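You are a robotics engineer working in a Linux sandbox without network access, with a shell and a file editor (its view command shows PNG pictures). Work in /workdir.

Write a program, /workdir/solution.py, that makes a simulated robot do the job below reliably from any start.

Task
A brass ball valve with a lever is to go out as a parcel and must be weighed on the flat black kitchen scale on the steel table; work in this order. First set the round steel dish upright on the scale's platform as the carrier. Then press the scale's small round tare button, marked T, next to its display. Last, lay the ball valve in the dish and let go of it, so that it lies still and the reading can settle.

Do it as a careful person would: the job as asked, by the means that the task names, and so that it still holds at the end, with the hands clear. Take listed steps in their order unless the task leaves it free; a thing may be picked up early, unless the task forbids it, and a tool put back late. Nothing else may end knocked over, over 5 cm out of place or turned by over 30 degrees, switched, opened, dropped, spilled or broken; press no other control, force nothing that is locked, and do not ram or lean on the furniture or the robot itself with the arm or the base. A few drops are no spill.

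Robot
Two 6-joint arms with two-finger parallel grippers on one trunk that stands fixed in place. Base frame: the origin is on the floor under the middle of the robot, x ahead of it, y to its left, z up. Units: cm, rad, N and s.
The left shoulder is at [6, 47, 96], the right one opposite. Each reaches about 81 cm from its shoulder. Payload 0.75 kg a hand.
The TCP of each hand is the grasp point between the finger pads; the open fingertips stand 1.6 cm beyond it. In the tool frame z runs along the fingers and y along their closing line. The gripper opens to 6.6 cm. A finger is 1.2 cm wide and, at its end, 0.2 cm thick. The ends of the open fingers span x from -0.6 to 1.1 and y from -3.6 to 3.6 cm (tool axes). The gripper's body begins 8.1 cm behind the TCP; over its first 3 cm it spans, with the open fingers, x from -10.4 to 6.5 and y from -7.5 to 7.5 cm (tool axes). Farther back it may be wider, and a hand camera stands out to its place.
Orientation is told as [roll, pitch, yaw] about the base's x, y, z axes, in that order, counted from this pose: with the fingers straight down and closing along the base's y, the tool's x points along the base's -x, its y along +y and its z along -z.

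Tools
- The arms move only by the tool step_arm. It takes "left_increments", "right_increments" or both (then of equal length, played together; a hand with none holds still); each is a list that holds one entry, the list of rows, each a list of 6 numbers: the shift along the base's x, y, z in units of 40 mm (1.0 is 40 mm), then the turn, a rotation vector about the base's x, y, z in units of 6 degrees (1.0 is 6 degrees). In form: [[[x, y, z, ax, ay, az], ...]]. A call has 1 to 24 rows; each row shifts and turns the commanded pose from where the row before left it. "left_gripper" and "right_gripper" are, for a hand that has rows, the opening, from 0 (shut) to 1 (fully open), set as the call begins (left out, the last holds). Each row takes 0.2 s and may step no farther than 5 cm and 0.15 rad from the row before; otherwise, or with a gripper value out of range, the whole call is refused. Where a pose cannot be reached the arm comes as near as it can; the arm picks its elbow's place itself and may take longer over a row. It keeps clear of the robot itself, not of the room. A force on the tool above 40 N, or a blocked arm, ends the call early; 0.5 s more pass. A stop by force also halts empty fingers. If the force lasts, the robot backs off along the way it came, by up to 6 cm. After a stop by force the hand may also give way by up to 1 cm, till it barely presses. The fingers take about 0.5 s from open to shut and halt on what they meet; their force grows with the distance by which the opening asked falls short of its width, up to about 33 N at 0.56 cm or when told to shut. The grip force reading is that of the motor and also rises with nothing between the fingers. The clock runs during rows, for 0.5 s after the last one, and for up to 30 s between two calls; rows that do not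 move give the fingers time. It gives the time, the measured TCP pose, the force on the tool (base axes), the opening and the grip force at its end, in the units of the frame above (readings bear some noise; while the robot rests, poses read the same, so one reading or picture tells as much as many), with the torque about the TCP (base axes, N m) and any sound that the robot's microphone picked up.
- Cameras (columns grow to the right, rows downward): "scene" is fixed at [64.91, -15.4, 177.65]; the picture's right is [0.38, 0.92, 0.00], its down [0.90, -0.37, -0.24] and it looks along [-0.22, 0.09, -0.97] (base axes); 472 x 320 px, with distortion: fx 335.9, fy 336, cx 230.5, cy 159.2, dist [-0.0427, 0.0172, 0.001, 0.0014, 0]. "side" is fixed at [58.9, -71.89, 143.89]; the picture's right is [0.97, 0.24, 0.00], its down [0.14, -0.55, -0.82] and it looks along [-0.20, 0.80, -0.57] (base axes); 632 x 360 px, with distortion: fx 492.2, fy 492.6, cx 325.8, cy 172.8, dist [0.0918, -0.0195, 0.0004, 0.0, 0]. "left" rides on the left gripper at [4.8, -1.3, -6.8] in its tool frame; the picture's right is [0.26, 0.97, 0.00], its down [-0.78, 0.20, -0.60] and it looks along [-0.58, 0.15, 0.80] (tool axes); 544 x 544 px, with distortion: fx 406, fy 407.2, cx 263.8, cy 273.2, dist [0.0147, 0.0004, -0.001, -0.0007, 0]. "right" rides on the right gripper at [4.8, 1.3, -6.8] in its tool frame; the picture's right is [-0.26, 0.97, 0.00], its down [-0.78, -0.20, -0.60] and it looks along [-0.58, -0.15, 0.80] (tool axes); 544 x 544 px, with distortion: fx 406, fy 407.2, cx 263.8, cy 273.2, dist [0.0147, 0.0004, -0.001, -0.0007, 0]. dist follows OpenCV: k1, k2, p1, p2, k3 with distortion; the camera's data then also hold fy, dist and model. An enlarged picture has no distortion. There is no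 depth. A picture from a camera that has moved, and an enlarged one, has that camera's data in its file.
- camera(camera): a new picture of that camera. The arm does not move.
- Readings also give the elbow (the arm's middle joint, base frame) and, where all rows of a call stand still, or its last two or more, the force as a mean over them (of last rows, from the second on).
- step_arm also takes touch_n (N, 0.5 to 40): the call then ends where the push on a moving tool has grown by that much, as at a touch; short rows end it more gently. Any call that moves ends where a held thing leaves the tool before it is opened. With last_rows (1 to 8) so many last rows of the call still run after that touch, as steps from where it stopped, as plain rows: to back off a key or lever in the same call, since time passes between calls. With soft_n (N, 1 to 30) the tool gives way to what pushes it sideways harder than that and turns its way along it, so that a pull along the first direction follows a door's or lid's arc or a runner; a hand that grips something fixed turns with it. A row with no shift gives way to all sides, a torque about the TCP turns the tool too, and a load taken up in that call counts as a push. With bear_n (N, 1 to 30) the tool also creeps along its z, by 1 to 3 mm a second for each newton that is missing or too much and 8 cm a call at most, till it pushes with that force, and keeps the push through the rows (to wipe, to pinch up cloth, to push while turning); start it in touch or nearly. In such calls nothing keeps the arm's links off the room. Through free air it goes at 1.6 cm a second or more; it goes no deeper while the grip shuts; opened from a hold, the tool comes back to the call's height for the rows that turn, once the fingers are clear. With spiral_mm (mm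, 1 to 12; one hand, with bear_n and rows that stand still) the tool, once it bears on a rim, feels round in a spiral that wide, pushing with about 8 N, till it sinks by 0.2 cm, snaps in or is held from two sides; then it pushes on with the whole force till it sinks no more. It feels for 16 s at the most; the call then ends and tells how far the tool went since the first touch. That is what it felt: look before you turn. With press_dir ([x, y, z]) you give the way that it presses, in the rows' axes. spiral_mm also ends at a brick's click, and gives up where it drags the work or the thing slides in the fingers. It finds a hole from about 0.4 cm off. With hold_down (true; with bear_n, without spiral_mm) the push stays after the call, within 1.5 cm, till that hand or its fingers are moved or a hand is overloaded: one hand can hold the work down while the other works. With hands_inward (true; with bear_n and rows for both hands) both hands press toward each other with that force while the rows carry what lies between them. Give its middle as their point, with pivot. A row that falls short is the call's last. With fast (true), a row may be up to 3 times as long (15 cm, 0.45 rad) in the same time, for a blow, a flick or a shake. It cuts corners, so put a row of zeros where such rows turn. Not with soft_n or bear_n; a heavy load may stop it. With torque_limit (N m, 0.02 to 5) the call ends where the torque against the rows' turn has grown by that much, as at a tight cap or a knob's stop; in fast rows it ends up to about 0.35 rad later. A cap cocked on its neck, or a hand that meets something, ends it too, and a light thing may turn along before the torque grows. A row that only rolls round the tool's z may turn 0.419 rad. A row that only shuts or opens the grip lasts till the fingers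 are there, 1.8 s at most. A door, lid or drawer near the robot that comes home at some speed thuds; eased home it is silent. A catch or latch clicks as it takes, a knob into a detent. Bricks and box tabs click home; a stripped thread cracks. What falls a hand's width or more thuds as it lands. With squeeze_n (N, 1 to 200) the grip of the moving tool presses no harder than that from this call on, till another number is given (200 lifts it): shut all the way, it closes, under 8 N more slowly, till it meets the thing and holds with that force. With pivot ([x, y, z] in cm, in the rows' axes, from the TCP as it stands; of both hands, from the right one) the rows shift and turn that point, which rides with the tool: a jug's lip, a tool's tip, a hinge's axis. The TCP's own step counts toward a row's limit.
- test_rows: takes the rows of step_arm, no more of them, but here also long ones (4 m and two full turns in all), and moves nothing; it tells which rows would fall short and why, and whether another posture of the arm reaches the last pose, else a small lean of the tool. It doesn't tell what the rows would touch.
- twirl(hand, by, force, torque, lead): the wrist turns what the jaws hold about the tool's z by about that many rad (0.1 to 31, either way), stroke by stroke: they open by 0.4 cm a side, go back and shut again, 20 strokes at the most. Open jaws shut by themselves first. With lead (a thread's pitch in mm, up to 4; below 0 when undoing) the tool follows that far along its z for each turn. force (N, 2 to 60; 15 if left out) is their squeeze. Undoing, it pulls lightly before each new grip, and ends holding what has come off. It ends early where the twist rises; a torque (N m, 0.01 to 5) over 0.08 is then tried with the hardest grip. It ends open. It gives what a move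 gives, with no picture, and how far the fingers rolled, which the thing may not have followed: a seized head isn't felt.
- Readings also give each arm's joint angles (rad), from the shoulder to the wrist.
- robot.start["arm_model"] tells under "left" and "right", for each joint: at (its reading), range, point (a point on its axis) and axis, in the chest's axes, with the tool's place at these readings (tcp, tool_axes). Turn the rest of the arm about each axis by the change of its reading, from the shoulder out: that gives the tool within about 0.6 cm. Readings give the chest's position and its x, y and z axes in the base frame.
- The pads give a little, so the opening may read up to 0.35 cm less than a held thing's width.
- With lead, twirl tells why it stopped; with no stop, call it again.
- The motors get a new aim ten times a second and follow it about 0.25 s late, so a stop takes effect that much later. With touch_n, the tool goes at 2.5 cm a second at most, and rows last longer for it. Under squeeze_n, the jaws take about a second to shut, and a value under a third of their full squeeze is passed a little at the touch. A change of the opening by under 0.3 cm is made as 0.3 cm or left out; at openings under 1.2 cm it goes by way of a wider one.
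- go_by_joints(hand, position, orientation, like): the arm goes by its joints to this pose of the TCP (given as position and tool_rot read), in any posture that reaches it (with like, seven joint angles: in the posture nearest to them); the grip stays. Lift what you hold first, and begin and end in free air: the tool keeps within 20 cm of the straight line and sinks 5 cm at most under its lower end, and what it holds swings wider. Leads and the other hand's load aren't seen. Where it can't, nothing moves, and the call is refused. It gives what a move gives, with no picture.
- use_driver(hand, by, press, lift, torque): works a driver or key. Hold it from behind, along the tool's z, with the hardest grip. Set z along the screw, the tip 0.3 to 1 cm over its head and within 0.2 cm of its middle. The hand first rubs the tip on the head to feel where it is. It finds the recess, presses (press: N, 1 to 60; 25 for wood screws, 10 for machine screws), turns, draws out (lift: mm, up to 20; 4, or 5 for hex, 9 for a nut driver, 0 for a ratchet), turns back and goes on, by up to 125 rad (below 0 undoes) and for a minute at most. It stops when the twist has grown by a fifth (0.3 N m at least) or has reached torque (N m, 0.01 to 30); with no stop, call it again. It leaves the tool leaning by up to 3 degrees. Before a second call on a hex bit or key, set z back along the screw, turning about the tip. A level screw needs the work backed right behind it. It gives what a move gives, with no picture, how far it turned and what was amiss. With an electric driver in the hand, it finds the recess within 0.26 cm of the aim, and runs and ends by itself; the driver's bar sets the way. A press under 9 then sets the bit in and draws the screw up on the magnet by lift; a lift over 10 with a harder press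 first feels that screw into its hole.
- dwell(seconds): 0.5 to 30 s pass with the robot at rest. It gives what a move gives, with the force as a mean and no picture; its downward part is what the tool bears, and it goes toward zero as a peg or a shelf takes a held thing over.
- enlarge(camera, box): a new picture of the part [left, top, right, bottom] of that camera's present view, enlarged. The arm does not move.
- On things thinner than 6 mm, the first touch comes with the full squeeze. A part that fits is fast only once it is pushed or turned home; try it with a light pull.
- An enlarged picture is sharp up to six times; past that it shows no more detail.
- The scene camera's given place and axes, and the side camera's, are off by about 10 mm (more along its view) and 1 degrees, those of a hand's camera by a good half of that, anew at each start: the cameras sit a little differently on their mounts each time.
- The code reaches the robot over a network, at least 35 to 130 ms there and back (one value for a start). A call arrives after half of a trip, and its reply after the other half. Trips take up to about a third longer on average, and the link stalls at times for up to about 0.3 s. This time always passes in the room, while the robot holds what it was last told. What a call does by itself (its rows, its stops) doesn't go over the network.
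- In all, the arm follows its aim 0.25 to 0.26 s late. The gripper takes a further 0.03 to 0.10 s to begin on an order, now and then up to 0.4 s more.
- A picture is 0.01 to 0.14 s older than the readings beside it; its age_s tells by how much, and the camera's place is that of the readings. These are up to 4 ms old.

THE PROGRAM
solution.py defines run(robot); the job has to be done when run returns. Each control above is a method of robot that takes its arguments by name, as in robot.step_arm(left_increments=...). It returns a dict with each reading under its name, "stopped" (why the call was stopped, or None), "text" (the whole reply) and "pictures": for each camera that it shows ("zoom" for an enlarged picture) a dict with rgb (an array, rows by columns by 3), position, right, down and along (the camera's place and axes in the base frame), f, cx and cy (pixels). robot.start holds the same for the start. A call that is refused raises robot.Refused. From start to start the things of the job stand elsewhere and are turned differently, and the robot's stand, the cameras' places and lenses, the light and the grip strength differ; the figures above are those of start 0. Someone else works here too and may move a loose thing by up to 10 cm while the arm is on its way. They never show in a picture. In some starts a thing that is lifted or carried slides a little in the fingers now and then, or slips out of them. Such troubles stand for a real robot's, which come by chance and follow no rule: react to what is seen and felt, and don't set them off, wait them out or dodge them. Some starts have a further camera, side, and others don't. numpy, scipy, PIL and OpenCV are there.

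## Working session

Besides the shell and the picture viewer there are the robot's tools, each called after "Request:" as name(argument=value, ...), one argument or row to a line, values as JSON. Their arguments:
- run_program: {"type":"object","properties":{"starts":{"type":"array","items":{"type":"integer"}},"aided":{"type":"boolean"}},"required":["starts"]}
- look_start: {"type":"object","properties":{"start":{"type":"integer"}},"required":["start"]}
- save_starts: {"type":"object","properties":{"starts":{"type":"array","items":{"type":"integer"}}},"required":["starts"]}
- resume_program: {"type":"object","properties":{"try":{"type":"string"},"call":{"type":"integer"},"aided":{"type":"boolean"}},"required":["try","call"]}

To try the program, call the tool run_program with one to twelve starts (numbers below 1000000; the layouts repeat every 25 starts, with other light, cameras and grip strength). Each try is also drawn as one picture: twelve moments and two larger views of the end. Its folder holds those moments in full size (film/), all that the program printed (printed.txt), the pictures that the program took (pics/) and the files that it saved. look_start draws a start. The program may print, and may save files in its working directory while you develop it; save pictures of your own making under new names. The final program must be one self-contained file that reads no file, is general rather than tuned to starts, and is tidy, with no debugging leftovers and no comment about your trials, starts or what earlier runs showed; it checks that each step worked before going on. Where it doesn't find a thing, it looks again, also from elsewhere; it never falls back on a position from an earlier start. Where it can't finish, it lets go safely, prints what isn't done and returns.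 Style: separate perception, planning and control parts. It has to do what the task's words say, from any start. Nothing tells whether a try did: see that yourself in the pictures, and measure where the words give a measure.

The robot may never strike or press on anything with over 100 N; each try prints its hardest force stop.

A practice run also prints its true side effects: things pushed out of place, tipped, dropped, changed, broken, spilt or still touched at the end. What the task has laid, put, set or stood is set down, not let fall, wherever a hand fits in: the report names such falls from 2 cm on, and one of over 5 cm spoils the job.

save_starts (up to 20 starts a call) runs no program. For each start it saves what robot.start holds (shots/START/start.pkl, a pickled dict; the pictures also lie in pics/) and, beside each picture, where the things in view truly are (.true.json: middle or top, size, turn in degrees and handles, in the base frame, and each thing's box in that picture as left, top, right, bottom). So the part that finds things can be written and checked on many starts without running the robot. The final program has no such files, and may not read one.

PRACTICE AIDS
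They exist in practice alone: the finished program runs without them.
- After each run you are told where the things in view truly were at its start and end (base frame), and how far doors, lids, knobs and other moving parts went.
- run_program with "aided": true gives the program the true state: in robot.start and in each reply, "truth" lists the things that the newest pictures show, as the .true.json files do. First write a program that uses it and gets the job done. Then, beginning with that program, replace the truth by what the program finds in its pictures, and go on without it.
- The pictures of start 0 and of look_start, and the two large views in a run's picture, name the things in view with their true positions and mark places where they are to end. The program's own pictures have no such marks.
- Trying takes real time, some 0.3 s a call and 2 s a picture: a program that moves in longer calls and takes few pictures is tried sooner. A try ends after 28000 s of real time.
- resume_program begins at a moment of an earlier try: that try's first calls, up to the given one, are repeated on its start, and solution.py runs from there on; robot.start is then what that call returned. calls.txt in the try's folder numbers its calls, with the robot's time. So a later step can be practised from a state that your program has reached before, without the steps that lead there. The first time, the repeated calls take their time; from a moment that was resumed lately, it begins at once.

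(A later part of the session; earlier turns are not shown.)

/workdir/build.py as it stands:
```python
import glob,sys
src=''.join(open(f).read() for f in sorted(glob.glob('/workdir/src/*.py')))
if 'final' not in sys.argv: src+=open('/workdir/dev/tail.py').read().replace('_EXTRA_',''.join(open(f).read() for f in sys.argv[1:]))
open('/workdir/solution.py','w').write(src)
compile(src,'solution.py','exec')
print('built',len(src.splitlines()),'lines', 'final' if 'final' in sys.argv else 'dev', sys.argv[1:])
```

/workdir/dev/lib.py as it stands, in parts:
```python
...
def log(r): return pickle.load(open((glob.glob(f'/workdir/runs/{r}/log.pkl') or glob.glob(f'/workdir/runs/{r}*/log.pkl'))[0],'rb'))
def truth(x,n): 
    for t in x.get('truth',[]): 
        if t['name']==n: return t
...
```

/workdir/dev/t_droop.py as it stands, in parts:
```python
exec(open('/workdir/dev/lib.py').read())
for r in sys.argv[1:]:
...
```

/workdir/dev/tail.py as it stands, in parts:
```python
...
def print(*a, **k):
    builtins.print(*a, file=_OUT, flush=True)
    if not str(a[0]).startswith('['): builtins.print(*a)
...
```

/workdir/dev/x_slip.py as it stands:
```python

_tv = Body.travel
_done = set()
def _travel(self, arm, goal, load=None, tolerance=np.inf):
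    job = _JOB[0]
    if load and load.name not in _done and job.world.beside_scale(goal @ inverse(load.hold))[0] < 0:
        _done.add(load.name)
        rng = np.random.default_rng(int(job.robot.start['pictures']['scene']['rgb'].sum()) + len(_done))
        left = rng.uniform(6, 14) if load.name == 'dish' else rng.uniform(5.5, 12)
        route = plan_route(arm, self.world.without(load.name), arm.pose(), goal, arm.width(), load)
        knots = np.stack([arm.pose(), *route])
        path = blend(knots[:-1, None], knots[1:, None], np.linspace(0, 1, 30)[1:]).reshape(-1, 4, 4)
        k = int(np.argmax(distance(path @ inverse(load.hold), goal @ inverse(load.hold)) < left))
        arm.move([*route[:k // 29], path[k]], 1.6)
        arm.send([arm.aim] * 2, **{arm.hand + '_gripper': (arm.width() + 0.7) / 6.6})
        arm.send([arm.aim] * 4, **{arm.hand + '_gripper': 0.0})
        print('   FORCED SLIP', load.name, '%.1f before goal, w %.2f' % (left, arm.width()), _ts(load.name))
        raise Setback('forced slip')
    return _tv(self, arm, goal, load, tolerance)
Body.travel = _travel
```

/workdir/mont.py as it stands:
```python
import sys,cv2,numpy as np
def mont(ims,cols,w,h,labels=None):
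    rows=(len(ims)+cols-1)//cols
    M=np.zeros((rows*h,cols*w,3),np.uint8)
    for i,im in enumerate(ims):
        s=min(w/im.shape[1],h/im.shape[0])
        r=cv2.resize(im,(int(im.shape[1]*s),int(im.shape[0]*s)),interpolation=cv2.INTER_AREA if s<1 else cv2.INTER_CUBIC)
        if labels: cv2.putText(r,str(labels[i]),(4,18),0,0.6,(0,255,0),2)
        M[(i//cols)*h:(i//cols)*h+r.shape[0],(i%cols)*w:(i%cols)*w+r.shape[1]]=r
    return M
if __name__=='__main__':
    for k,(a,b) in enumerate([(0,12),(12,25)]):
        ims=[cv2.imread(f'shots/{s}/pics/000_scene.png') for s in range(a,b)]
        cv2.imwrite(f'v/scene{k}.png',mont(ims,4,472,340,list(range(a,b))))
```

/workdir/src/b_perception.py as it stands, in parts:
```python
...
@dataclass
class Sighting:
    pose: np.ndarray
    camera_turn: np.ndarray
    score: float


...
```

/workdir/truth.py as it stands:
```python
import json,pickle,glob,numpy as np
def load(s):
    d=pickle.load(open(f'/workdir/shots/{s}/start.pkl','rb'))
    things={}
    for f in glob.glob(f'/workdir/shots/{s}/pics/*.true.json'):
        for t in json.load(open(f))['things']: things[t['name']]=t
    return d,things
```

Request:
run_program(
  starts=[307,308,309,310,311,312,313,314],
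  aided=true,
)

```text
start 307: the program ran to its end; ended at 411 s after 237 calls; force stops 0; side effects: none; picture: runs/026_start307/film.png
truly, at the start (base frame, cm): steel parts dish middle [43.7, -15.1, 87.1], turned -55.0 degrees; kitchen scale pan top [53.8, 8.9, 86.8], turned -90.0 degrees; kitchen scale tare button middle [43.4, 3.4, 86.9], slid to -0.0 (shut 0.0, open 0.2); ball valve middle [67.8, -7.7, 87.2], turned 125.0 degrees; kitchen scale middle [52.0, 8.9, 85.9], turned -90.0 degrees; ball valve lever middle [66.9, -6.5, 89.8], turned to 0.0 degrees (shut 90.0, open 0.0)
truly, at the end (base frame, cm): steel parts dish middle [53.5, 8.8, 88.9], turned -27.0 degrees; kitchen scale pan top [53.8, 9.0, 86.8], turned -91.0 degrees; kitchen scale tare button middle [43.4, 3.6, 86.9], slid to -0.0 (shut 0.0, open 0.2); ball valve middle [53.8, 8.2, 89.8], turned -12.0 degrees; stirring rod middle [50.0, -56.5, 85.3], turned 4.0 degrees; kitchen scale middle [52.0, 9.0, 85.9], turned -91.0 degrees; ball valve lever middle [54.7, 5.5, 89.1], turned to 0.0 degrees (shut 90.0, open 0.0); safety goggles middle [44.0, -68.0, 88.7], turned -70.0 degrees
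truly, parts that move: kitchen scale tare button slides from 0 (shut) to 2 (open) mm: -0 at the start, -0 to 2 on the way, -0 at the end; ball valve lever turns from 90 (shut) to 0 (open) degrees: 0 at the start, 0 to 0 on the way, 0 at the end
   FORCED SLIP dish 4.3 beside, w 0.00
Setback: forced slip
   !! heard 101 click
   FORCED SLIP valve 2.7 beside, w 0.00
Setback: forced slip
Setback: the left arm was held up: stopped in row 6 (left hand): the held thing left the tool; the commanded pose is now the measured one
Done: the valve lies in the dish on the tared scale.
calls 237 clock 411.3 stops 1

start 308: the program ran to its end; ended at 257 s after 149 calls; force stops 0; side effects: none; picture: runs/026_start308/film.png
truly, at the start (base frame, cm): steel parts dish middle [37.5, -25.8, 87.1], turned 98.0 degrees; kitchen scale pan top [50.1, 8.0, 86.8], turned -90.0 degrees; kitchen scale tare button middle [39.7, 2.5, 86.9], slid to -0.0 (shut 0.0, open 0.2); ball valve middle [65.7, -12.1, 87.2], turned 27.0 degrees; kitchen scale middle [48.3, 8.0, 85.9], turned -90.0 degrees; ball valve lever middle [67.0, -11.4, 89.8], turned to 0.0 degrees (shut 90.0, open 0.0); stirring rod middle [50.0, -46.5, 85.3], turned 4.0 degrees
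truly, at the end (base frame, cm): steel parts dish middle [50.1, 6.8, 88.9], turned 162.0 degrees; kitchen scale pan top [50.1, 8.0, 86.8], turned -90.0 degrees; kitchen scale tare button middle [39.7, 2.5, 86.9], slid to -0.0 (shut 0.0, open 0.2); ball valve middle [50.8, 7.7, 90.4], turned 40.0 degrees; stirring rod middle [50.0, -46.5, 85.3], turned 4.0 degrees; safety goggles middle [44.0, -58.0, 88.7], turned -70.0 degrees; ball valve lever middle [52.0, 8.6, 93.0], turned to 0.0 degrees (shut 90.0, open 0.0); kitchen scale middle [48.3, 8.0, 85.9], turned -90.0 degrees; washing-up liquid middle [68.3, -36.0, 96.2], turned -90.0 degrees
truly, parts that move: kitchen scale tare button slides from 0 (shut) to 2 (open) mm: -0 at the start, -0 to 2 on the way, -0 at the end; ball valve lever turns from 90 (shut) to 0 (open) degrees: 0 at the start, 0 to 0 on the way, 0 at the end
   FORCED SLIP dish 1.2 beside, w 0.20
Setback: forced slip
   !! heard 90 click
   FORCED SLIP valve 1.4 beside, w 0.00
Setback: forced slip
Done: the valve lies in the dish on the tared scale.
calls 149 clock 256.7 stops 1

start 309: the program ran to its end; ended at 436 s after 242 calls; force stops 0; side effects: none; picture: runs/026_start309/film.png
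truly, at the start (base frame, cm): steel parts dish middle [49.0, -17.3, 87.1], turned -138.0 degrees; kitchen scale pan top [53.8, 8.0, 86.8], turned -90.0 degrees; kitchen scale tare button middle [43.4, 2.5, 86.9], slid to -0.0 (shut 0.0, open 0.2); ball valve middle [71.2, -18.6, 87.2], turned -136.0 degrees; kitchen scale middle [52.0, 8.0, 85.9], turned -90.0 degrees; ball valve lever middle [70.1, -19.6, 89.8], turned to 0.0 degrees (shut 90.0, open 0.0)
truly, at the end (base frame, cm): steel parts dish middle [53.8, 7.9, 88.9], turned -77.0 degrees; kitchen scale pan top [53.8, 8.0, 86.8], turned -90.0 degrees; kitchen scale tare button middle [43.4, 2.5, 86.9], slid to -0.0 (shut 0.0, open 0.2); ball valve middle [55.1, 7.7, 89.8], turned -1.0 degrees; stirring rod middle [50.0, -56.5, 85.3], turned 4.0 degrees; kitchen scale middle [52.0, 8.0, 85.9], turned -90.0 degrees; safety goggles middle [44.0, -68.0, 88.7], turned -70.0 degrees; ball valve lever middle [56.5, 5.2, 89.1], turned to 0.0 degrees (shut 90.0, open 0.0)
truly, parts that move: kitchen scale tare button slides from 0 (shut) to 2 (open) mm: -0 at the start, -0 to 2 on the way, -0 at the end; ball valve lever turns from 90 (shut) to 0 (open) degrees: 0 at the start, 0 to 0 on the way, 0 at the end
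Setback: the dish is not where it was seen
   FORCED SLIP dish 5.3 beside, w 0.00
Setback: forced slip
   !! heard 137 click
   FORCED SLIP valve -0.1 beside, w 0.00
Setback: forced slip
Done: the valve lies in the dish on the tared scale.
calls 242 clock 435.7 stops 0

start 310: the program ran to its end; ended at 257 s after 154 calls; force stops 0; side effects: none; picture: runs/026_start310/film.png
truly, at the start (base frame, cm): steel parts dish middle [44.1, 0.9, 87.1], turned -97.0 degrees; kitchen scale pan top [58.8, 21.7, 86.8], turned -90.0 degrees; kitchen scale tare button middle [48.4, 16.2, 86.9], slid to -0.0 (shut 0.0, open 0.2); ball valve middle [53.2, -12.4, 87.2], turned 29.0 degrees; ball valve lever middle [54.5, -11.7, 89.8], turned to 0.0 degrees (shut 90.0, open 0.0); kitchen scale middle [57.0, 21.7, 85.9], turned -90.0 degrees; stirring rod middle [55.0, -41.5, 85.3], turned 4.0 degrees
truly, at the end (base frame, cm): steel parts dish middle [58.6, 20.4, 88.9], turned -66.0 degrees; kitchen scale pan top [58.8, 21.7, 86.8], turned -90.0 degrees; kitchen scale tare button middle [48.4, 16.2, 86.9], slid to -0.0 (shut 0.0, open 0.2); ball valve middle [60.0, 20.4, 89.8], turned 18.0 degrees; safety goggles middle [49.0, -53.0, 88.7], turned -70.0 degrees; stirring rod middle [55.0, -41.5, 85.3], turned 4.0 degrees; kitchen scale middle [57.0, 21.7, 85.9], turned -90.0 degrees; ball valve lever middle [62.2, 18.5, 89.2], turned to 0.0 degrees (shut 90.0, open 0.0)
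truly, parts that move: kitchen scale tare button slides from 0 (shut) to 2 (open) mm: -0 at the start, -0 to 2 on the way, -0 at the end; ball valve lever turns from 90 (shut) to 0 (open) degrees: 0 at the start, 0 to 0 on the way, 0 at the end
   FORCED SLIP dish 2.8 beside, w 0.00
Setback: forced slip
   !! heard 67 click
   FORCED SLIP valve 0.8 beside, w 0.00
Setback: forced slip
Done: the valve lies in the dish on the tared scale.
calls 154 clock 257.0 stops 0

start 311: the program ran to its end; ended at 345 s after 195 calls; force stops 0; side effects: none; picture: runs/026_start311/film.png
truly, at the start (base frame, cm): steel parts dish middle [42.5, -14.9, 87.1], turned -161.0 degrees; kitchen scale pan top [64.8, 8.0, 86.8], turned -90.0 degrees; kitchen scale tare button middle [54.4, 2.5, 86.9], slid to -0.0 (shut 0.0, open 0.2); ball valve middle [60.3, -15.5, 87.2], turned 102.0 degrees; ball valve lever middle [60.0, -14.0, 89.8], turned to 0.0 degrees (shut 90.0, open 0.0); kitchen scale middle [63.0, 8.0, 85.9], turned -90.0 degrees; stirring rod middle [50.0, -46.5, 85.3], turned 4.0 degrees
truly, at the end (base frame, cm): steel parts dish middle [64.9, 7.5, 88.9], turned -82.0 degrees; kitchen scale pan top [64.8, 8.0, 86.8], turned -90.0 degrees; kitchen scale tare button middle [54.4, 2.5, 86.9], slid to -0.0 (shut 0.0, open 0.2); ball valve middle [65.8, 7.1, 90.4], turned -30.0 degrees; stirring rod middle [50.0, -46.5, 85.3], turned 4.0 degrees; safety goggles middle [44.0, -58.0, 88.7], turned -70.0 degrees
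truly, parts that move: kitchen scale tare button slides from 0 (shut) to 2 (open) mm: -0 at the start, -0 to 2 on the way, -0 at the end; ball valve lever turns from 90 (shut) to 0 (open) degrees: 0 at the start, 0 to 0 on the way, 0 at the end
Setback: the dish is not where it was seen
   FORCED SLIP dish 0.8 beside, w 0.00
Setback: forced slip
   !! heard 112 click
   FORCED SLIP valve 3.2 beside, w 0.00
Setback: forced slip
Done: the valve lies in the dish on the tared scale.
calls 195 clock 345.0 stops 0

start 312: the program ran to its end; ended at 348 s after 202 calls; force stops 0; side effects: none; picture: runs/026_start312/film.png
truly, at the start (base frame, cm): steel parts dish middle [45.8, -11.5, 87.1], turned 88.0 degrees; kitchen scale pan top [53.8, 11.8, 86.8], turned -90.0 degrees; kitchen scale tare button middle [43.4, 6.3, 86.9], slid to -0.0 (shut 0.0, open 0.2); ball valve middle [66.5, -14.1, 87.2], turned 12.0 degrees; kitchen scale middle [52.0, 11.8, 85.9], turned -90.0 degrees; ball valve lever middle [68.0, -13.8, 89.8], turned to 0.0 degrees (shut 90.0, open 0.0); stirring rod middle [50.0, -46.5, 85.3], turned 4.0 degrees
truly, at the end (base frame, cm): steel parts dish middle [53.7, 11.3, 88.9], turned 76.0 degrees; kitchen scale pan top [53.8, 11.8, 86.8], turned -90.0 degrees; kitchen scale tare button middle [43.4, 6.3, 86.9], slid to -0.0 (shut 0.0, open 0.2); ball valve middle [55.0, 10.9, 89.8], turned 5.0 degrees; stirring rod middle [50.0, -46.5, 85.3], turned 4.0 degrees; safety goggles middle [44.0, -58.0, 88.7], turned -70.0 degrees; kitchen scale middle [52.0, 11.8, 85.9], turned -90.0 degrees; ball valve lever middle [56.7, 8.5, 89.1], turned to 0.0 degrees (shut 90.0, open 0.0)
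truly, parts that move: kitchen scale tare button slides from 0 (shut) to 2 (open) mm: -0 at the start, -0 to 2 on the way, -0 at the end; ball valve lever turns from 90 (shut) to 0 (open) degrees: 0 at the start, 0 to 0 on the way, 0 at the end
   FORCED SLIP dish 2.2 beside, w 0.00
Setback: forced slip
   !! heard 76 click
   FORCED SLIP valve -0.2 beside, w 0.00
Setback: forced slip
Setback: the left arm was held up: stopped in row 8 (left hand): the held thing left the tool; the commanded pose is now the measured one
Done: the valve lies in the dish on the tared scale.
calls 202 clock 348.0 stops 1

start 313: the program ran to its end; ended at 401 s after 226 calls; force stops 0; side effects: none; picture: runs/026_start313/film.png
truly, at the start (base frame, cm): steel parts dish middle [48.1, -18.5, 87.1], turned 87.0 degrees; kitchen scale pan top [59.9, 8.0, 86.8], turned -90.0 degrees; kitchen scale tare button middle [49.5, 2.5, 86.9], slid to -0.0 (shut 0.0, open 0.2); ball valve middle [75.3, -17.5, 87.2], turned 83.0 degrees; kitchen scale middle [58.1, 8.0, 85.9], turned -90.0 degrees; stirring rod middle [50.0, -46.5, 85.3], turned 4.0 degrees
truly, at the end (base frame, cm): steel parts dish middle [61.0, 8.4, 88.9], turned 145.0 degrees; kitchen scale pan top [59.9, 8.0, 86.8], turned -90.0 degrees; kitchen scale tare button middle [49.5, 2.5, 86.9], slid to -0.0 (shut 0.0, open 0.2); ball valve middle [62.0, 8.1, 90.4], turned -28.0 degrees; stirring rod middle [50.0, -46.5, 85.3], turned 4.0 degrees; safety goggles middle [44.0, -58.0, 88.7], turned -70.0 degrees
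truly, parts that move: kitchen scale tare button slides from 0 (shut) to 2 (open) mm: -0 at the start, -0 to 2 on the way, -0 at the end; ball valve lever turns from 90 (shut) to 0 (open) degrees: 0 at the start, 0 to 0 on the way, 0 at the end
   !! heard 53 click
   FORCED SLIP dish 2.2 beside, w 0.00
Setback: forced slip
   !! heard 124 click
   FORCED SLIP valve -1.7 beside, w 0.00
Setback: forced slip
Done: the valve lies in the dish on the tared scale.
calls 226 clock 400.7 stops 0

start 314: the program ran to its end; ended at 273 s after 157 calls; force stops 0; side effects: none; picture: runs/026_start314/film.png
truly, at the start (base frame, cm): steel parts dish middle [40.3, 1.0, 87.1], turned 172.0 degrees; kitchen scale pan top [53.8, 19.0, 86.8], turned -90.0 degrees; kitchen scale tare button middle [43.4, 13.5, 86.9], slid to -0.0 (shut 0.0, open 0.2); ball valve middle [55.5, -11.1, 87.2], turned -33.0 degrees; kitchen scale middle [52.0, 19.0, 85.9], turned -90.0 degrees; ball valve lever middle [56.8, -11.9, 89.8], turned to 0.0 degrees (shut 90.0, open 0.0); stirring rod middle [50.0, -31.5, 85.3], turned 4.0 degrees; safety goggles middle [44.0, -43.0, 88.7], turned -70.0 degrees
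truly, at the end (base frame, cm): steel parts dish middle [54.4, 19.1, 88.9], turned -145.0 degrees; kitchen scale pan top [53.8, 19.0, 86.8], turned -90.0 degrees; kitchen scale tare button middle [43.4, 13.5, 86.9], slid to -0.0 (shut 0.0, open 0.2); ball valve middle [54.2, 18.7, 89.8], turned 0.0 degrees; safety goggles middle [44.0, -43.0, 88.7], turned -70.0 degrees; stirring rod middle [50.0, -31.5, 85.3], turned 4.0 degrees; kitchen scale middle [52.0, 19.0, 85.9], turned -90.0 degrees; ball valve lever middle [55.7, 16.2, 89.1], turned to -0.0 degrees (shut 90.0, open 0.0); lab beaker middle [59.8, -45.0, 89.7], turned 0.0 degrees; copper elbow middle [46.0, -65.0, 86.2], turned -160.0 degrees
truly, parts that move: kitchen scale tare button slides from 0 (shut) to 2 (open) mm: -0 at the start, -0 to 2 on the way, -0 at the end; ball valve lever turns from 90 (shut) to 0 (open) degrees: 0 at the start, 0 to 0 on the way, -0 at the end
   FORCED SLIP dish 3.0 beside, w 0.00
Setback: forced slip
   !! heard 72 click
   FORCED SLIP valve 1.0 beside, w 0.00
Setback: forced slip
Done: the valve lies in the dish on the tared scale.
calls 157 clock 272.6 stops 0
```

```bash
cd /workdir; for s in 307 308 309 310 311 312 313 314; do echo == $s; grep -E "sight\(dish|FORCED|> take\(.*dish" runs/026_start$s/trace.txt | awk '/FORCED SLIP dish/{f=1;next} f' | head -2 | sed 's/  */ /g; s/, view, /,/; s/Sighting//; s/cam \[0. 0. 0.\] //; s/ [0-9]*s\]/]/' | cut -c1-170; done; python dev/t_droop.py 025 026 | awk '$9+0>30'; python - <<'EOF'
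exec(open('/workdir/dev/lib.py').read())
for p in sorted(glob.glob('/workdir/runs/02[56]*/log.pkl')):
    L=pickle.load(open(p,'rb')); c=[i for i,(n,x) in enumerate(L) if 'click' in str(x.get('heard'))][-1]
    d=[(x['n'],truth(x,'steel parts dish')['centre']) for n,x in L[c:] if truth(x,'steel parts dish')]
    mv=[(b[0],round(float(np.linalg.norm(np.subtract(a[1],b[1]))),1)) for a,b in zip(d,d[1:]) if np.linalg.norm(np.subtract(a[1],b[1]))>.25]
    print(p.split('/')[3],'dish moves after tare',mv,'stops',[(x['n'],x['stopped'][:60]) for n,x in L if x.get('stopped')])
EOF
```

```text
== 307
[61] sight(dish,False, None) -> ([42.54 -4.81 85.23] yaw 0 tilt 0 score 0.84) (0.3s) | true [42.7, -4.5, 87.5] yaw -45.0 tilt 5
[63] sight(dish,True, None) -> ([42.51 -5.3 85.78] yaw 0 tilt 0 cam [-4.03 1.04 0.09] score 0.72) (0.9s) | true [42.7, -4.5, 87.5] yaw -45.0 tilt 5
== 308
[54] sight(dish,False, None) -> ([46.53 -7.35 84.96] yaw 0 tilt 0 cam [ 0. -0. 0.] score 0.97) (0.8s) | true [46.9, -7.1, 87.1] yaw 158.0 tilt 0
[56] sight(dish,True, None) -> ([46.79 -6.86 84.52] yaw 0 tilt 0 cam [ 0.57 1.17 -0.17] score 0.71) (0.4s) | true [46.9, -7.1, 87.1] yaw 158.0 tilt 0
== 309
[97] sight(dish,False, None) -> ([40.08 -5.53 85. ] yaw 0 tilt 0 cam [ 0. 0. -0.] score 0.83) (1.3s) | true [40.4, -6.2, 87.4] yaw -100.0 tilt 4
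[99] sight(dish,True, None) -> ([40.25 -5.97 85.62] yaw 0 tilt 0 cam [-2.88 2.12 0.04] score 0.72) (0.9s) | true [40.4, -6.2, 87.4] yaw -100.0 tilt 4
== 310
[35] sight(dish,False, None) -> ([50.14 10.56 85.98] yaw -90 tilt 14 cam [ 0. -0. 0.] score 0.91) (0.3s) | true [50.3, 10.1, 88.1] yaw -75.0 tilt 15
[37] sight(dish,True, None) -> ([50.1 11.12 86.47] yaw -90 tilt 15 cam [ 0.23 -0.2 -0.33] score 0.83) (0.9s) | true [50.3, 10.1, 88.1] yaw -75.0 tilt 15
== 311
[74] sight(dish,False, None) -> ([50.91 1.68 86.44] yaw -180 tilt 21 score 0.90) (0.4s) | true [50.2, 2.0, 88.4] yaw -139.0 tilt 20
[77] sight(dish,True, None) -> ([50.5 1.93 86.45] yaw 180 tilt 20 cam [1.03 0.59 0.41] score 0.86) (0.9s) | true [50.2, 2.0, 88.4] yaw -139.0 tilt 20
== 312
[37] sight(dish,False, None) -> ([50.01 -0.03 86.3 ] yaw -89 tilt 16 cam [ 0. -0. -0.] score 0.81) (0.6s) | true [50.0, 0.1, 88.1] yaw 77.0 tilt 15
[39] sight(dish,True, None) -> ([49.48 0.26 86.4 ] yaw -89 tilt 15 cam [ 1.48 -0.2 -0.04] score 0.79) (0.8s) | true [50.0, 0.1, 88.1] yaw 77.0 tilt 15
== 313
[60] sight(dish,False, None) -> ([49.25 -2.79 86.15] yaw -91 tilt 16 cam [-0. 0. 0.] score 0.69) (0.5s) | true [49.5, -2.6, 88.3] yaw 126.0 tilt 18
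[62] sight(dish,True, None) -> ([49.09 -2.94 86.66] yaw -91 tilt 17 cam [-2.42 0.72 0.04] score 0.79) (1.2s) | true [49.5, -2.6, 88.3] yaw 126.0 tilt 18
== 314
[35] sight(dish,False, None) -> ([42.26 7.95 86.02] yaw -93 tilt 14 score 0.92) (0.3s) | true [42.4, 7.6, 88.2] yaw -178.0 tilt 16
[37] sight(dish,True, None) -> ([42.19 8.31 86.43] yaw -98 tilt 15 cam [ 0.74 -0.17 -0.16] score 0.86) (1.2s) | true [42.4, 7.6, 88.2] yaw -178.0 tilt 16
026_start307 188 l at -2.8 lean 35 tilt 120 120 w 2.55 F 33 drop c 0.0 lever 0.1
026_start307 204 l at -2.6 lean 21 tilt 111 112 w 2.55 F 33 drop c 0.2 lever 0.2
026_start309 211 l at -2.8 lean 35 tilt 117 118 w 2.57 F 26 drop c -0.1 lever -0.1
026_start310 124 l at -2.7 lean 28 tilt 112 116 w 2.55 F 32 drop c 0.4 lever 1.1
026_start312 166 l at -2.7 lean 28 tilt 117 118 w 2.55 F 34 drop c 1.0 lever 2.0
026_start314 130 l at -2.5 lean 7 tilt 105 112 w 2.56 F 21 drop c 1.8 lever 4.0
025_start233 dish moves after tare [] stops []
025_start236 dish moves after tare [] stops [(95, 'stopped in row 6 (right hand): the held thing left the tool;'), (110, 'stopped in row 6 (right hand): the held thing left the tool;')]
025_start90024 dish moves after tare [] stops []
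026_start307 dish moves after tare [] stops [(190, 'stopped in row 6 (left hand): the held thing left the tool; ')]
026_start308 dish moves after tare [] stops [(30, 'stopped in row 9 (right hand): the held thing left the tool;')]
026_start309 dish moves after tare [] stops []
026_start310 dish moves after tare [] stops []
026_start311 dish moves after tare [] stops []
026_start312 dish moves after tare [] stops [(148, 'stopped in row 8 (left hand): the held thing left the tool; ')]
026_start313 dish moves after tare [] stops []
026_start314 dish moves after tare [] stops []
```

```bash
cd /workdir; sed -i 's/rng.uniform(6, 14) if load.name == .dish. else rng.uniform(5.5, 12)/rng.uniform(3, 9) if load.name == "dish" else rng.uniform(4.5, 9.5)/' dev/x_slip.py; grep -n "left = " dev/x_slip.py; python build.py dev/x_slip.py; (python dev/t_route.py 0 125 > v/route.txt 2>&1 &)
```

```text
9:        left = rng.uniform(3, 9) if load.name == "dish" else rng.uniform(4.5, 9.5)
built 1879 lines dev ['dev/x_slip.py']
```

Request:
run_program(
  starts=[315,316,317,318,319,320,321,322],
  aided=true,
)

```text
start 315: the program ran to its end; ended at 365 s after 238 calls; force stops 0; side effects: none; picture: runs/027_start315/film.png
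truly, at the start (base frame, cm): steel parts dish middle [40.9, -13.1, 87.1], turned -108.0 degrees; kitchen scale pan top [53.8, 16.0, 86.8], turned -90.0 degrees; kitchen scale tare button middle [43.4, 10.5, 86.9], slid to -0.0 (shut 0.0, open 0.2); ball valve middle [74.1, -15.7, 87.2], turned 42.0 degrees; kitchen scale middle [52.0, 16.0, 85.9], turned -90.0 degrees; stirring rod middle [50.0, -41.5, 85.3], turned 4.0 degrees
truly, at the end (base frame, cm): steel parts dish middle [54.1, 15.9, 88.9], turned -81.0 degrees; kitchen scale pan top [53.8, 16.0, 86.8], turned -90.0 degrees; kitchen scale tare button middle [43.4, 10.5, 86.9], slid to -0.0 (shut 0.0, open 0.2); ball valve middle [53.5, 16.7, 89.8], turned -27.0 degrees; safety goggles middle [44.0, -53.0, 88.7], turned -70.0 degrees; stirring rod middle [50.0, -41.5, 85.3], turned 4.0 degrees; kitchen scale middle [52.0, 16.0, 85.9], turned -90.0 degrees; ball valve lever middle [55.9, 18.2, 89.1], turned to 0.0 degrees (shut 90.0, open 0.0); lab beaker middle [59.8, -55.0, 89.7], turned 0.0 degrees
truly, parts that move: kitchen scale tare button slides from 0 (shut) to 2 (open) mm: -0 at the start, -0 to 2 on the way, -0 at the end; ball valve lever turns from 90 (shut) to 0 (open) degrees: 0 at the start, 0 to 0 on the way, 0 at the end
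   FORCED SLIP dish 5.5 before goal, w 0.32 | true [51.8, 11.2, 89.4] yaw -96.0 tilt 8
Setback: forced slip
   !! heard 139 click
   FORCED SLIP valve 7.6 before goal, w 0.00 | true [53.0, 16.6, 89.8] yaw -25.0 tilt 105
Setback: forced slip
Done: the valve lies in the dish on the tared scale.
calls 238 clock 365.4 stops 1

start 316: the program ran to its end; ended at 279 s after 173 calls; force stops 0; side effects: none; picture: runs/027_start316/film.png
truly, at the start (base frame, cm): steel parts dish middle [45.3, -5.5, 87.1], turned -121.0 degrees; kitchen scale pan top [50.5, 18.0, 86.8], turned -90.0 degrees; kitchen scale tare button middle [40.1, 12.5, 86.9], slid to -0.0 (shut 0.0, open 0.2); ball valve middle [65.1, -7.5, 87.2], turned 53.0 degrees; kitchen scale middle [48.7, 18.0, 85.9], turned -90.0 degrees; ball valve lever middle [66.0, -6.3, 89.8], turned to 0.0 degrees (shut 90.0, open 0.0); stirring rod middle [50.0, -36.5, 85.3], turned 4.0 degrees; washing-up liquid middle [68.7, -26.0, 96.2], turned -90.0 degrees; safety goggles middle [44.0, -48.0, 88.7], turned -70.0 degrees
truly, at the end (base frame, cm): steel parts dish middle [50.9, 18.2, 88.9], turned -94.0 degrees; kitchen scale pan top [50.5, 18.0, 86.8], turned -90.0 degrees; kitchen scale tare button middle [40.1, 12.5, 86.9], slid to -0.0 (shut 0.0, open 0.2); ball valve middle [51.2, 17.8, 89.8], turned 108.0 degrees; safety goggles middle [44.0, -48.0, 88.7], turned -70.0 degrees; stirring rod middle [50.0, -36.5, 85.3], turned 4.0 degrees; kitchen scale middle [48.7, 18.0, 85.9], turned -90.0 degrees; ball valve lever middle [53.1, 20.0, 89.1], turned to -0.0 degrees (shut 90.0, open 0.0); lab beaker middle [59.8, -50.0, 89.7], turned 0.0 degrees; washing-up liquid middle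 [68.7, -26.0, 96.2], turned -90.0 degrees
truly, parts that move: kitchen scale tare button slides from 0 (shut) to 2 (open) mm: -0 at the start, -0 to 2 on the way, -0 at the end; ball valve lever turns from 90 (shut) to 0 (open) degrees: 0 at the start, 0 to 0 on the way, -0 at the end
Setback: the dish is not where it was seen
   FORCED SLIP dish 7.2 before goal, w 0.00 | true [46.8, 11.2, 88.9] yaw -107.0 tilt 0
Setback: forced slip
   !! heard 83 click
   FORCED SLIP valve 5.1 before goal, w 0.00 | true [52.1, 17.1, 89.8] yaw 110.0 tilt 105
Setback: forced slip
Done: the valve lies in the dish on the tared scale.
calls 173 clock 279.4 stops 0

start 317: the program ran to its end; ended at 284 s after 180 calls; force stops 0; side effects: none; picture: runs/027_start317/film.png
truly, at the start (base frame, cm): steel parts dish middle [37.7, -5.6, 87.1], turned 12.0 degrees; kitchen scale pan top [53.8, 21.8, 86.8], turned -90.0 degrees; kitchen scale tare button middle [43.4, 16.3, 86.9], slid to -0.0 (shut 0.0, open 0.2); ball valve middle [56.1, -13.2, 87.2], turned -88.0 degrees; ball valve lever middle [56.2, -14.7, 89.8], turned to 0.0 degrees (shut 90.0, open 0.0); kitchen scale middle [52.0, 21.8, 85.9], turned -90.0 degrees; stirring rod middle [50.0, -36.5, 85.3], turned 4.0 degrees; washing-up liquid middle [72.0, -22.2, 96.2], turned -90.0 degrees; safety goggles middle [44.0, -48.0, 88.7], turned -70.0 degrees
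truly, at the end (base frame, cm): steel parts dish middle [54.0, 21.9, 88.9], turned 37.0 degrees; kitchen scale pan top [53.8, 21.8, 86.8], turned -90.0 degrees; kitchen scale tare button middle [43.4, 16.3, 86.9], slid to -0.0 (shut 0.0, open 0.2); ball valve middle [54.3, 22.2, 89.8], turned -48.0 degrees; safety goggles middle [44.0, -48.0, 88.7], turned -70.0 degrees; stirring rod middle [50.0, -36.5, 85.3], turned 4.0 degrees; kitchen scale middle [52.0, 21.8, 85.9], turned -90.0 degrees; ball valve lever middle [57.2, 22.8, 89.0], turned to 0.7 degrees (shut 90.0, open 0.0); lab beaker middle [59.8, -50.0, 89.7], turned 0.0 degrees
truly, parts that move: kitchen scale tare button slides from 0 (shut) to 2 (open) mm: -0 at the start, -0 to 2 on the way, -0 at the end; ball valve lever turns from 90 (shut) to 0 (open) degrees: 0 at the start, 0 to 0.7 on the way, 0.7 at the end
   FORCED SLIP dish 7.1 before goal, w 0.00 | true [51.2, 15.2, 88.9] yaw 32.0 tilt 0
Setback: forced slip
   !! heard 75 click
   !! heard 113 click
   FORCED SLIP valve 7.9 before goal, w 0.00 | true [37.8, 9.5, 86.6] yaw -79.0 tilt 105
Setback: forced slip
   !! heard 131 click
Done: the valve lies in the dish on the tared scale.
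calls 180 clock 284.3 stops 0

start 318: the program ran to its end; ended at 286 s after 170 calls; force stops 0; side effects: none; picture: runs/027_start318/film.png
truly, at the start (base frame, cm): steel parts dish middle [39.8, -4.8, 87.1], turned 93.0 degrees; kitchen scale pan top [53.8, 28.6, 86.8], turned -90.0 degrees; kitchen scale tare button middle [43.4, 23.1, 86.9], slid to -0.0 (shut 0.0, open 0.2); ball valve middle [62.6, -5.3, 87.2], turned 162.0 degrees; kitchen scale middle [52.0, 28.6, 85.9], turned -90.0 degrees; ball valve lever middle [61.2, -4.8, 89.8], turned to 0.0 degrees (shut 90.0, open 0.0); stirring rod middle [50.0, -31.5, 85.3], turned 4.0 degrees; safety goggles middle [44.0, -43.0, 88.7], turned -70.0 degrees; washing-up liquid middle [72.0, -15.4, 96.2], turned -90.0 degrees
truly, at the end (base frame, cm): steel parts dish middle [54.3, 29.1, 88.9], turned 133.0 degrees; kitchen scale pan top [53.8, 28.6, 86.8], turned -90.0 degrees; kitchen scale tare button middle [43.4, 23.1, 86.9], slid to -0.0 (shut 0.0, open 0.2); ball valve middle [54.4, 29.2, 90.4], turned -49.0 degrees; safety goggles middle [44.0, -43.0, 88.7], turned -70.0 degrees; ball valve lever middle [55.4, 28.1, 93.0], turned to 0.0 degrees (shut 90.0, open 0.0); stirring rod middle [50.0, -31.5, 85.3], turned 4.0 degrees; kitchen scale middle [52.0, 28.6, 85.9], turned -90.0 degrees; lab beaker middle [59.8, -45.0, 89.7], turned 0.0 degrees; copper elbow middle [46.0, -65.0, 86.2], turned -160.0 degrees
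truly, parts that move: kitchen scale tare button slides from 0 (shut) to 2 (open) mm: -0 at the start, -0 to 2 on the way, -0 at the end; ball valve lever turns from 90 (shut) to 0 (open) degrees: 0 at the start, 0 to 0 on the way, 0 at the end
   FORCED SLIP dish 5.9 before goal, w 0.00 | true [54.0, 23.5, 88.9] yaw 132.0 tilt 0
Setback: forced slip
   !! heard 70 click
   FORCED SLIP valve 4.7 before goal, w 0.00 | true [52.2, 26.9, 90.4] yaw -49.0 tilt 0
Setback: forced slip
Done: the valve lies in the dish on the tared scale.
calls 170 clock 285.9 stops 0

start 319: the program ran to its end; ended at 453 s after 261 calls; force stops 0; side effects: none; picture: runs/027_start319/film.png
truly, at the start (base frame, cm): steel parts dish middle [40.7, -5.3, 87.1], turned -149.0 degrees; kitchen scale pan top [53.8, 23.8, 86.8], turned -90.0 degrees; kitchen scale tare button middle [43.4, 18.3, 86.9], slid to -0.0 (shut 0.0, open 0.2); ball valve middle [62.3, -4.4, 87.2], turned 37.0 degrees; kitchen scale middle [52.0, 23.8, 85.9], turned -90.0 degrees; ball valve lever middle [63.5, -3.5, 89.8], turned to 0.0 degrees (shut 90.0, open 0.0); stirring rod middle [50.0, -36.5, 85.3], turned 4.0 degrees
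truly, at the end (base frame, cm): steel parts dish middle [53.2, 24.0, 88.9], turned -119.0 degrees; kitchen scale pan top [53.8, 23.8, 86.8], turned -90.0 degrees; kitchen scale tare button middle [43.4, 18.3, 86.9], slid to -0.0 (shut 0.0, open 0.2); ball valve middle [53.6, 24.3, 89.8], turned 130.0 degrees; safety goggles middle [44.0, -48.0, 88.7], turned -70.0 degrees; stirring rod middle [50.0, -36.5, 85.3], turned 4.0 degrees; ball valve lever middle [54.5, 27.0, 89.1], turned to -0.0 degrees (shut 90.0, open 0.0); kitchen scale middle [52.0, 23.8, 85.9], turned -90.0 degrees; lab beaker middle [59.8, -50.0, 89.7], turned 0.0 degrees
truly, parts that move: kitchen scale tare button slides from 0 (shut) to 2 (open) mm: -0 at the start, -0 to 2 on the way, -0 at the end; ball valve lever turns from 90 (shut) to 0 (open) degrees: 0 at the start, 0 to 0 on the way, -0 at the end
Setback: the dish is not where it was seen
   FORCED SLIP dish 4.9 before goal, w 0.00 | true [52.5, 18.9, 88.9] yaw -120.0 tilt 0
Setback: forced slip
   !! heard 109 click
Setback: the left arm was held up: stopped in row 6 (left hand): the held thing left the tool; the commanded pose is now the measured one
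   !! heard 168 click
   FORCED SLIP valve 8.8 before goal, w 0.00 | true [32.4, 17.2, 86.6] yaw 101.0 tilt 105
Setback: forced slip
   !! heard 185 click
Setback: the left arm was held up: stopped in row 8 (left hand): the held thing left the tool; the commanded pose is now the measured one
Setback: the left arm was held up: stopped in row 7 (left hand): the held thing left the tool; the commanded pose is now the measured one
Done: the valve lies in the dish on the tared scale.
calls 261 clock 452.9 stops 3

start 320: the program ran to its end; ended at 388 s after 220 calls; force stops 0; side effects: none; picture: runs/027_start320/film.png
truly, at the start (base frame, cm): steel parts dish middle [49.2, -5.0, 87.1], turned -159.0 degrees; kitchen scale pan top [53.8, 27.4, 86.8], turned -90.0 degrees; kitchen scale tare button middle [43.4, 21.9, 86.9], slid to -0.0 (shut 0.0, open 0.2); ball valve middle [64.0, 8.9, 87.2], turned 2.0 degrees; copper elbow middle [46.0, -70.0, 86.2], turned -160.0 degrees; safety goggles middle [44.0, -48.0, 88.7], turned -70.0 degrees; kitchen scale middle [52.0, 27.4, 85.9], turned -90.0 degrees; hose clip middle [62.0, -62.0, 85.6], turned 70.0 degrees; lab beaker middle [59.8, -50.0, 89.7], turned 0.0 degrees; stirring rod middle [50.0, -36.5, 85.3], turned 4.0 degrees; washer middle [63.9, -86.2, 85.5], turned 0.0 degrees; parts bin middle [66.0, -86.0, 91.2], turned -90.0 degrees; fluxed brass coupling middle [70.0, -56.0, 86.4], turned 15.0 degrees; washer middle [64.0, -89.0, 85.5], turned 0.0 degrees; ball valve lever middle [65.5, 8.9, 89.8], turned to 0.0 degrees (shut 90.0, open 0.0); washer middle [67.0, -89.0, 85.5], turned 0.0 degrees
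truly, at the end (base frame, cm): steel parts dish middle [53.6, 27.7, 88.9], turned -120.0 degrees; kitchen scale pan top [53.8, 27.4, 86.8], turned -90.0 degrees; kitchen scale tare button middle [43.4, 21.9, 86.9], slid to -0.0 (shut 0.0, open 0.2); ball valve middle [54.0, 27.6, 90.4], turned -70.0 degrees; safety goggles middle [44.0, -48.0, 88.7], turned -70.0 degrees; ball valve lever middle [54.5, 26.2, 93.0], turned to 0.0 degrees (shut 90.0, open 0.0); kitchen scale middle [52.0, 27.4, 85.9], turned -90.0 degrees; stirring rod middle [50.0, -36.5, 85.3], turned 4.0 degrees; lab beaker middle [59.8, -50.0, 89.7], turned 0.0 degrees
truly, parts that move: kitchen scale tare button slides from 0 (shut) to 2 (open) mm: -0 at the start, -0 to 2 on the way, -0 at the end; ball valve lever turns from 90 (shut) to 0 (open) degrees: 0 at the start, 0 to 0 on the way, 0 at the end; cold tap turns from 0 (shut) to 85 (open) degrees: 0 at the start, 0 to 0 on the way, 0 at the end
   FORCED SLIP dish 3.8 before goal, w 0.00 | true [52.9, 23.9, 88.9] yaw -139.0 tilt 0
Setback: forced slip
   !! heard 70 click
   FORCED SLIP valve 4.7 before goal, w 0.00 | true [56.9, 24.8, 90.4] yaw 54.0 tilt 0
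Setback: forced slip
Setback: the valve is not where it was seen
   !! heard 180 click
Done: the valve lies in the dish on the tared scale.
calls 220 clock 387.5 stops 0

start 321: the program ran to its end; ended at 384 s after 239 calls; force stops 0; side effects: none; picture: runs/027_start321/film.png
truly, at the start (base frame, cm): steel parts dish middle [40.6, -18.4, 87.1], turned 99.0 degrees; kitchen scale pan top [53.8, 7.4, 86.8], turned -90.0 degrees; kitchen scale tare button middle [43.4, 1.9, 86.9], slid to -0.0 (shut 0.0, open 0.2); ball valve middle [66.2, -8.5, 87.2], turned -12.0 degrees; kitchen scale middle [52.0, 7.4, 85.9], turned -90.0 degrees; stirring rod middle [50.0, -41.5, 85.3], turned 4.0 degrees; ball valve lever middle [67.7, -8.8, 89.8], turned to 0.0 degrees (shut 90.0, open 0.0); safety goggles middle [44.0, -53.0, 88.7], turned -70.0 degrees
truly, at the end (base frame, cm): steel parts dish middle [53.8, 7.3, 88.9], turned 103.0 degrees; kitchen scale pan top [53.8, 7.4, 86.8], turned -90.0 degrees; kitchen scale tare button middle [43.4, 1.9, 86.9], slid to -0.0 (shut 0.0, open 0.2); ball valve middle [55.3, 6.2, 89.8], turned 137.0 degrees; safety goggles middle [44.0, -53.0, 88.7], turned -70.0 degrees; stirring rod middle [50.0, -41.5, 85.3], turned 4.0 degrees; ball valve lever middle [56.0, 9.0, 89.1], turned to -0.0 degrees (shut 90.0, open 0.0); kitchen scale middle [52.0, 7.4, 85.9], turned -90.0 degrees; lab beaker middle [59.8, -55.0, 89.7], turned 0.0 degrees
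truly, parts that move: kitchen scale tare button slides from 0 (shut) to 2 (open) mm: -0 at the start, -0 to 2 on the way, -0 at the end; ball valve lever turns from 90 (shut) to 0 (open) degrees: 0 at the start, 0 to 0 on the way, -0 at the end
   FORCED SLIP dish 3.8 before goal, w 0.22 | true [51.4, 4.5, 89.3] yaw 102.0 tilt 6
Setback: forced slip
   !! heard 105 click
   !! heard 148 click
   FORCED SLIP valve 8.6 before goal, w 0.00 | true [43.3, -5.8, 86.6] yaw -10.0 tilt 105
Setback: forced slip
   !! heard 199 click
Done: the valve lies in the dish on the tared scale.
calls 239 clock 384.4 stops 0

start 322: the program ran to its end; ended at 330 s after 196 calls; force stops 0; side effects: none; picture: runs/027_start322/film.png
truly, at the start (base frame, cm): steel parts dish middle [39.7, -17.1, 87.1], turned -120.0 degrees; kitchen scale pan top [61.6, 8.0, 86.8], turned -90.0 degrees; kitchen scale tare button middle [51.2, 2.5, 86.9], slid to -0.0 (shut 0.0, open 0.2); ball valve middle [68.3, -10.3, 87.2], turned 0.0 degrees; kitchen scale middle [59.8, 8.0, 85.9], turned -90.0 degrees; stirring rod middle [50.0, -46.5, 85.3], turned 4.0 degrees; safety goggles middle [44.0, -58.0, 88.7], turned -70.0 degrees; ball valve lever middle [69.8, -10.3, 89.8], turned to 0.0 degrees (shut 90.0, open 0.0)
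truly, at the end (base frame, cm): steel parts dish middle [61.5, 7.6, 88.9], turned -73.0 degrees; kitchen scale pan top [61.6, 8.0, 86.8], turned -90.0 degrees; kitchen scale tare button middle [51.2, 2.5, 86.9], slid to -0.0 (shut 0.0, open 0.2); ball valve middle [61.9, 7.6, 89.8], turned -39.0 degrees; stirring rod middle [50.0, -46.5, 85.3], turned 4.0 degrees; safety goggles middle [44.0, -58.0, 88.7], turned -70.0 degrees
truly, parts that move: kitchen scale tare button slides from 0 (shut) to 2 (open) mm: -0 at the start, -0 to 2 on the way, -0 at the end; ball valve lever turns from 90 (shut) to 0 (open) degrees: 0 at the start, 0 to 0 on the way, 0 at the end
   FORCED SLIP dish 3.5 before goal, w 0.00 | true [58.4, 5.7, 88.9] yaw -80.0 tilt 0
Setback: forced slip
   !! heard 106 click
   FORCED SLIP valve 5.6 before goal, w 0.00 | true [60.6, 7.6, 89.8] yaw -60.0 tilt 105
Setback: forced slip
Done: the valve lies in the dish on the tared scale.
calls 196 clock 329.7 stops 0
```

```bash
cd /workdir; cat v/route.txt | tail -30; wc -l v/route.txt; awk 'length>100{print FILENAME": "FNR}' src/*.py; wc -l src/*.py; ps aux | grep t_route | head
```

```text
98 23 valve NOPLAN [0. 0. 0.]
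dish relay 62 height med/max 3.3 3.4 strain med/max 0.0 0.0 gap med/min 3.2 2.3
dish final 125 height med/max 5.1 6.8 strain med/max 0.0 2.3 gap med/min 3.0 2.3
valve relay 105 height med/max 2.6 4.9 strain med/max 0.3 8.8 gap med/min 2.6 1.6
valve final 124 height med/max 9.3 10.1 strain med/max 0.4 2.0 gap med/min 2.2 1.7
5 v/route.txt
  146 src/a_common.py
  611 src/b_perception.py
  543 src/c_planning.py
  163 src/d_control.py
  302 src/e_job.py
 1765 total
agent     9261  0.0  0.0   4320  2648 ?        S    12:30   0:00 grep t_route
```

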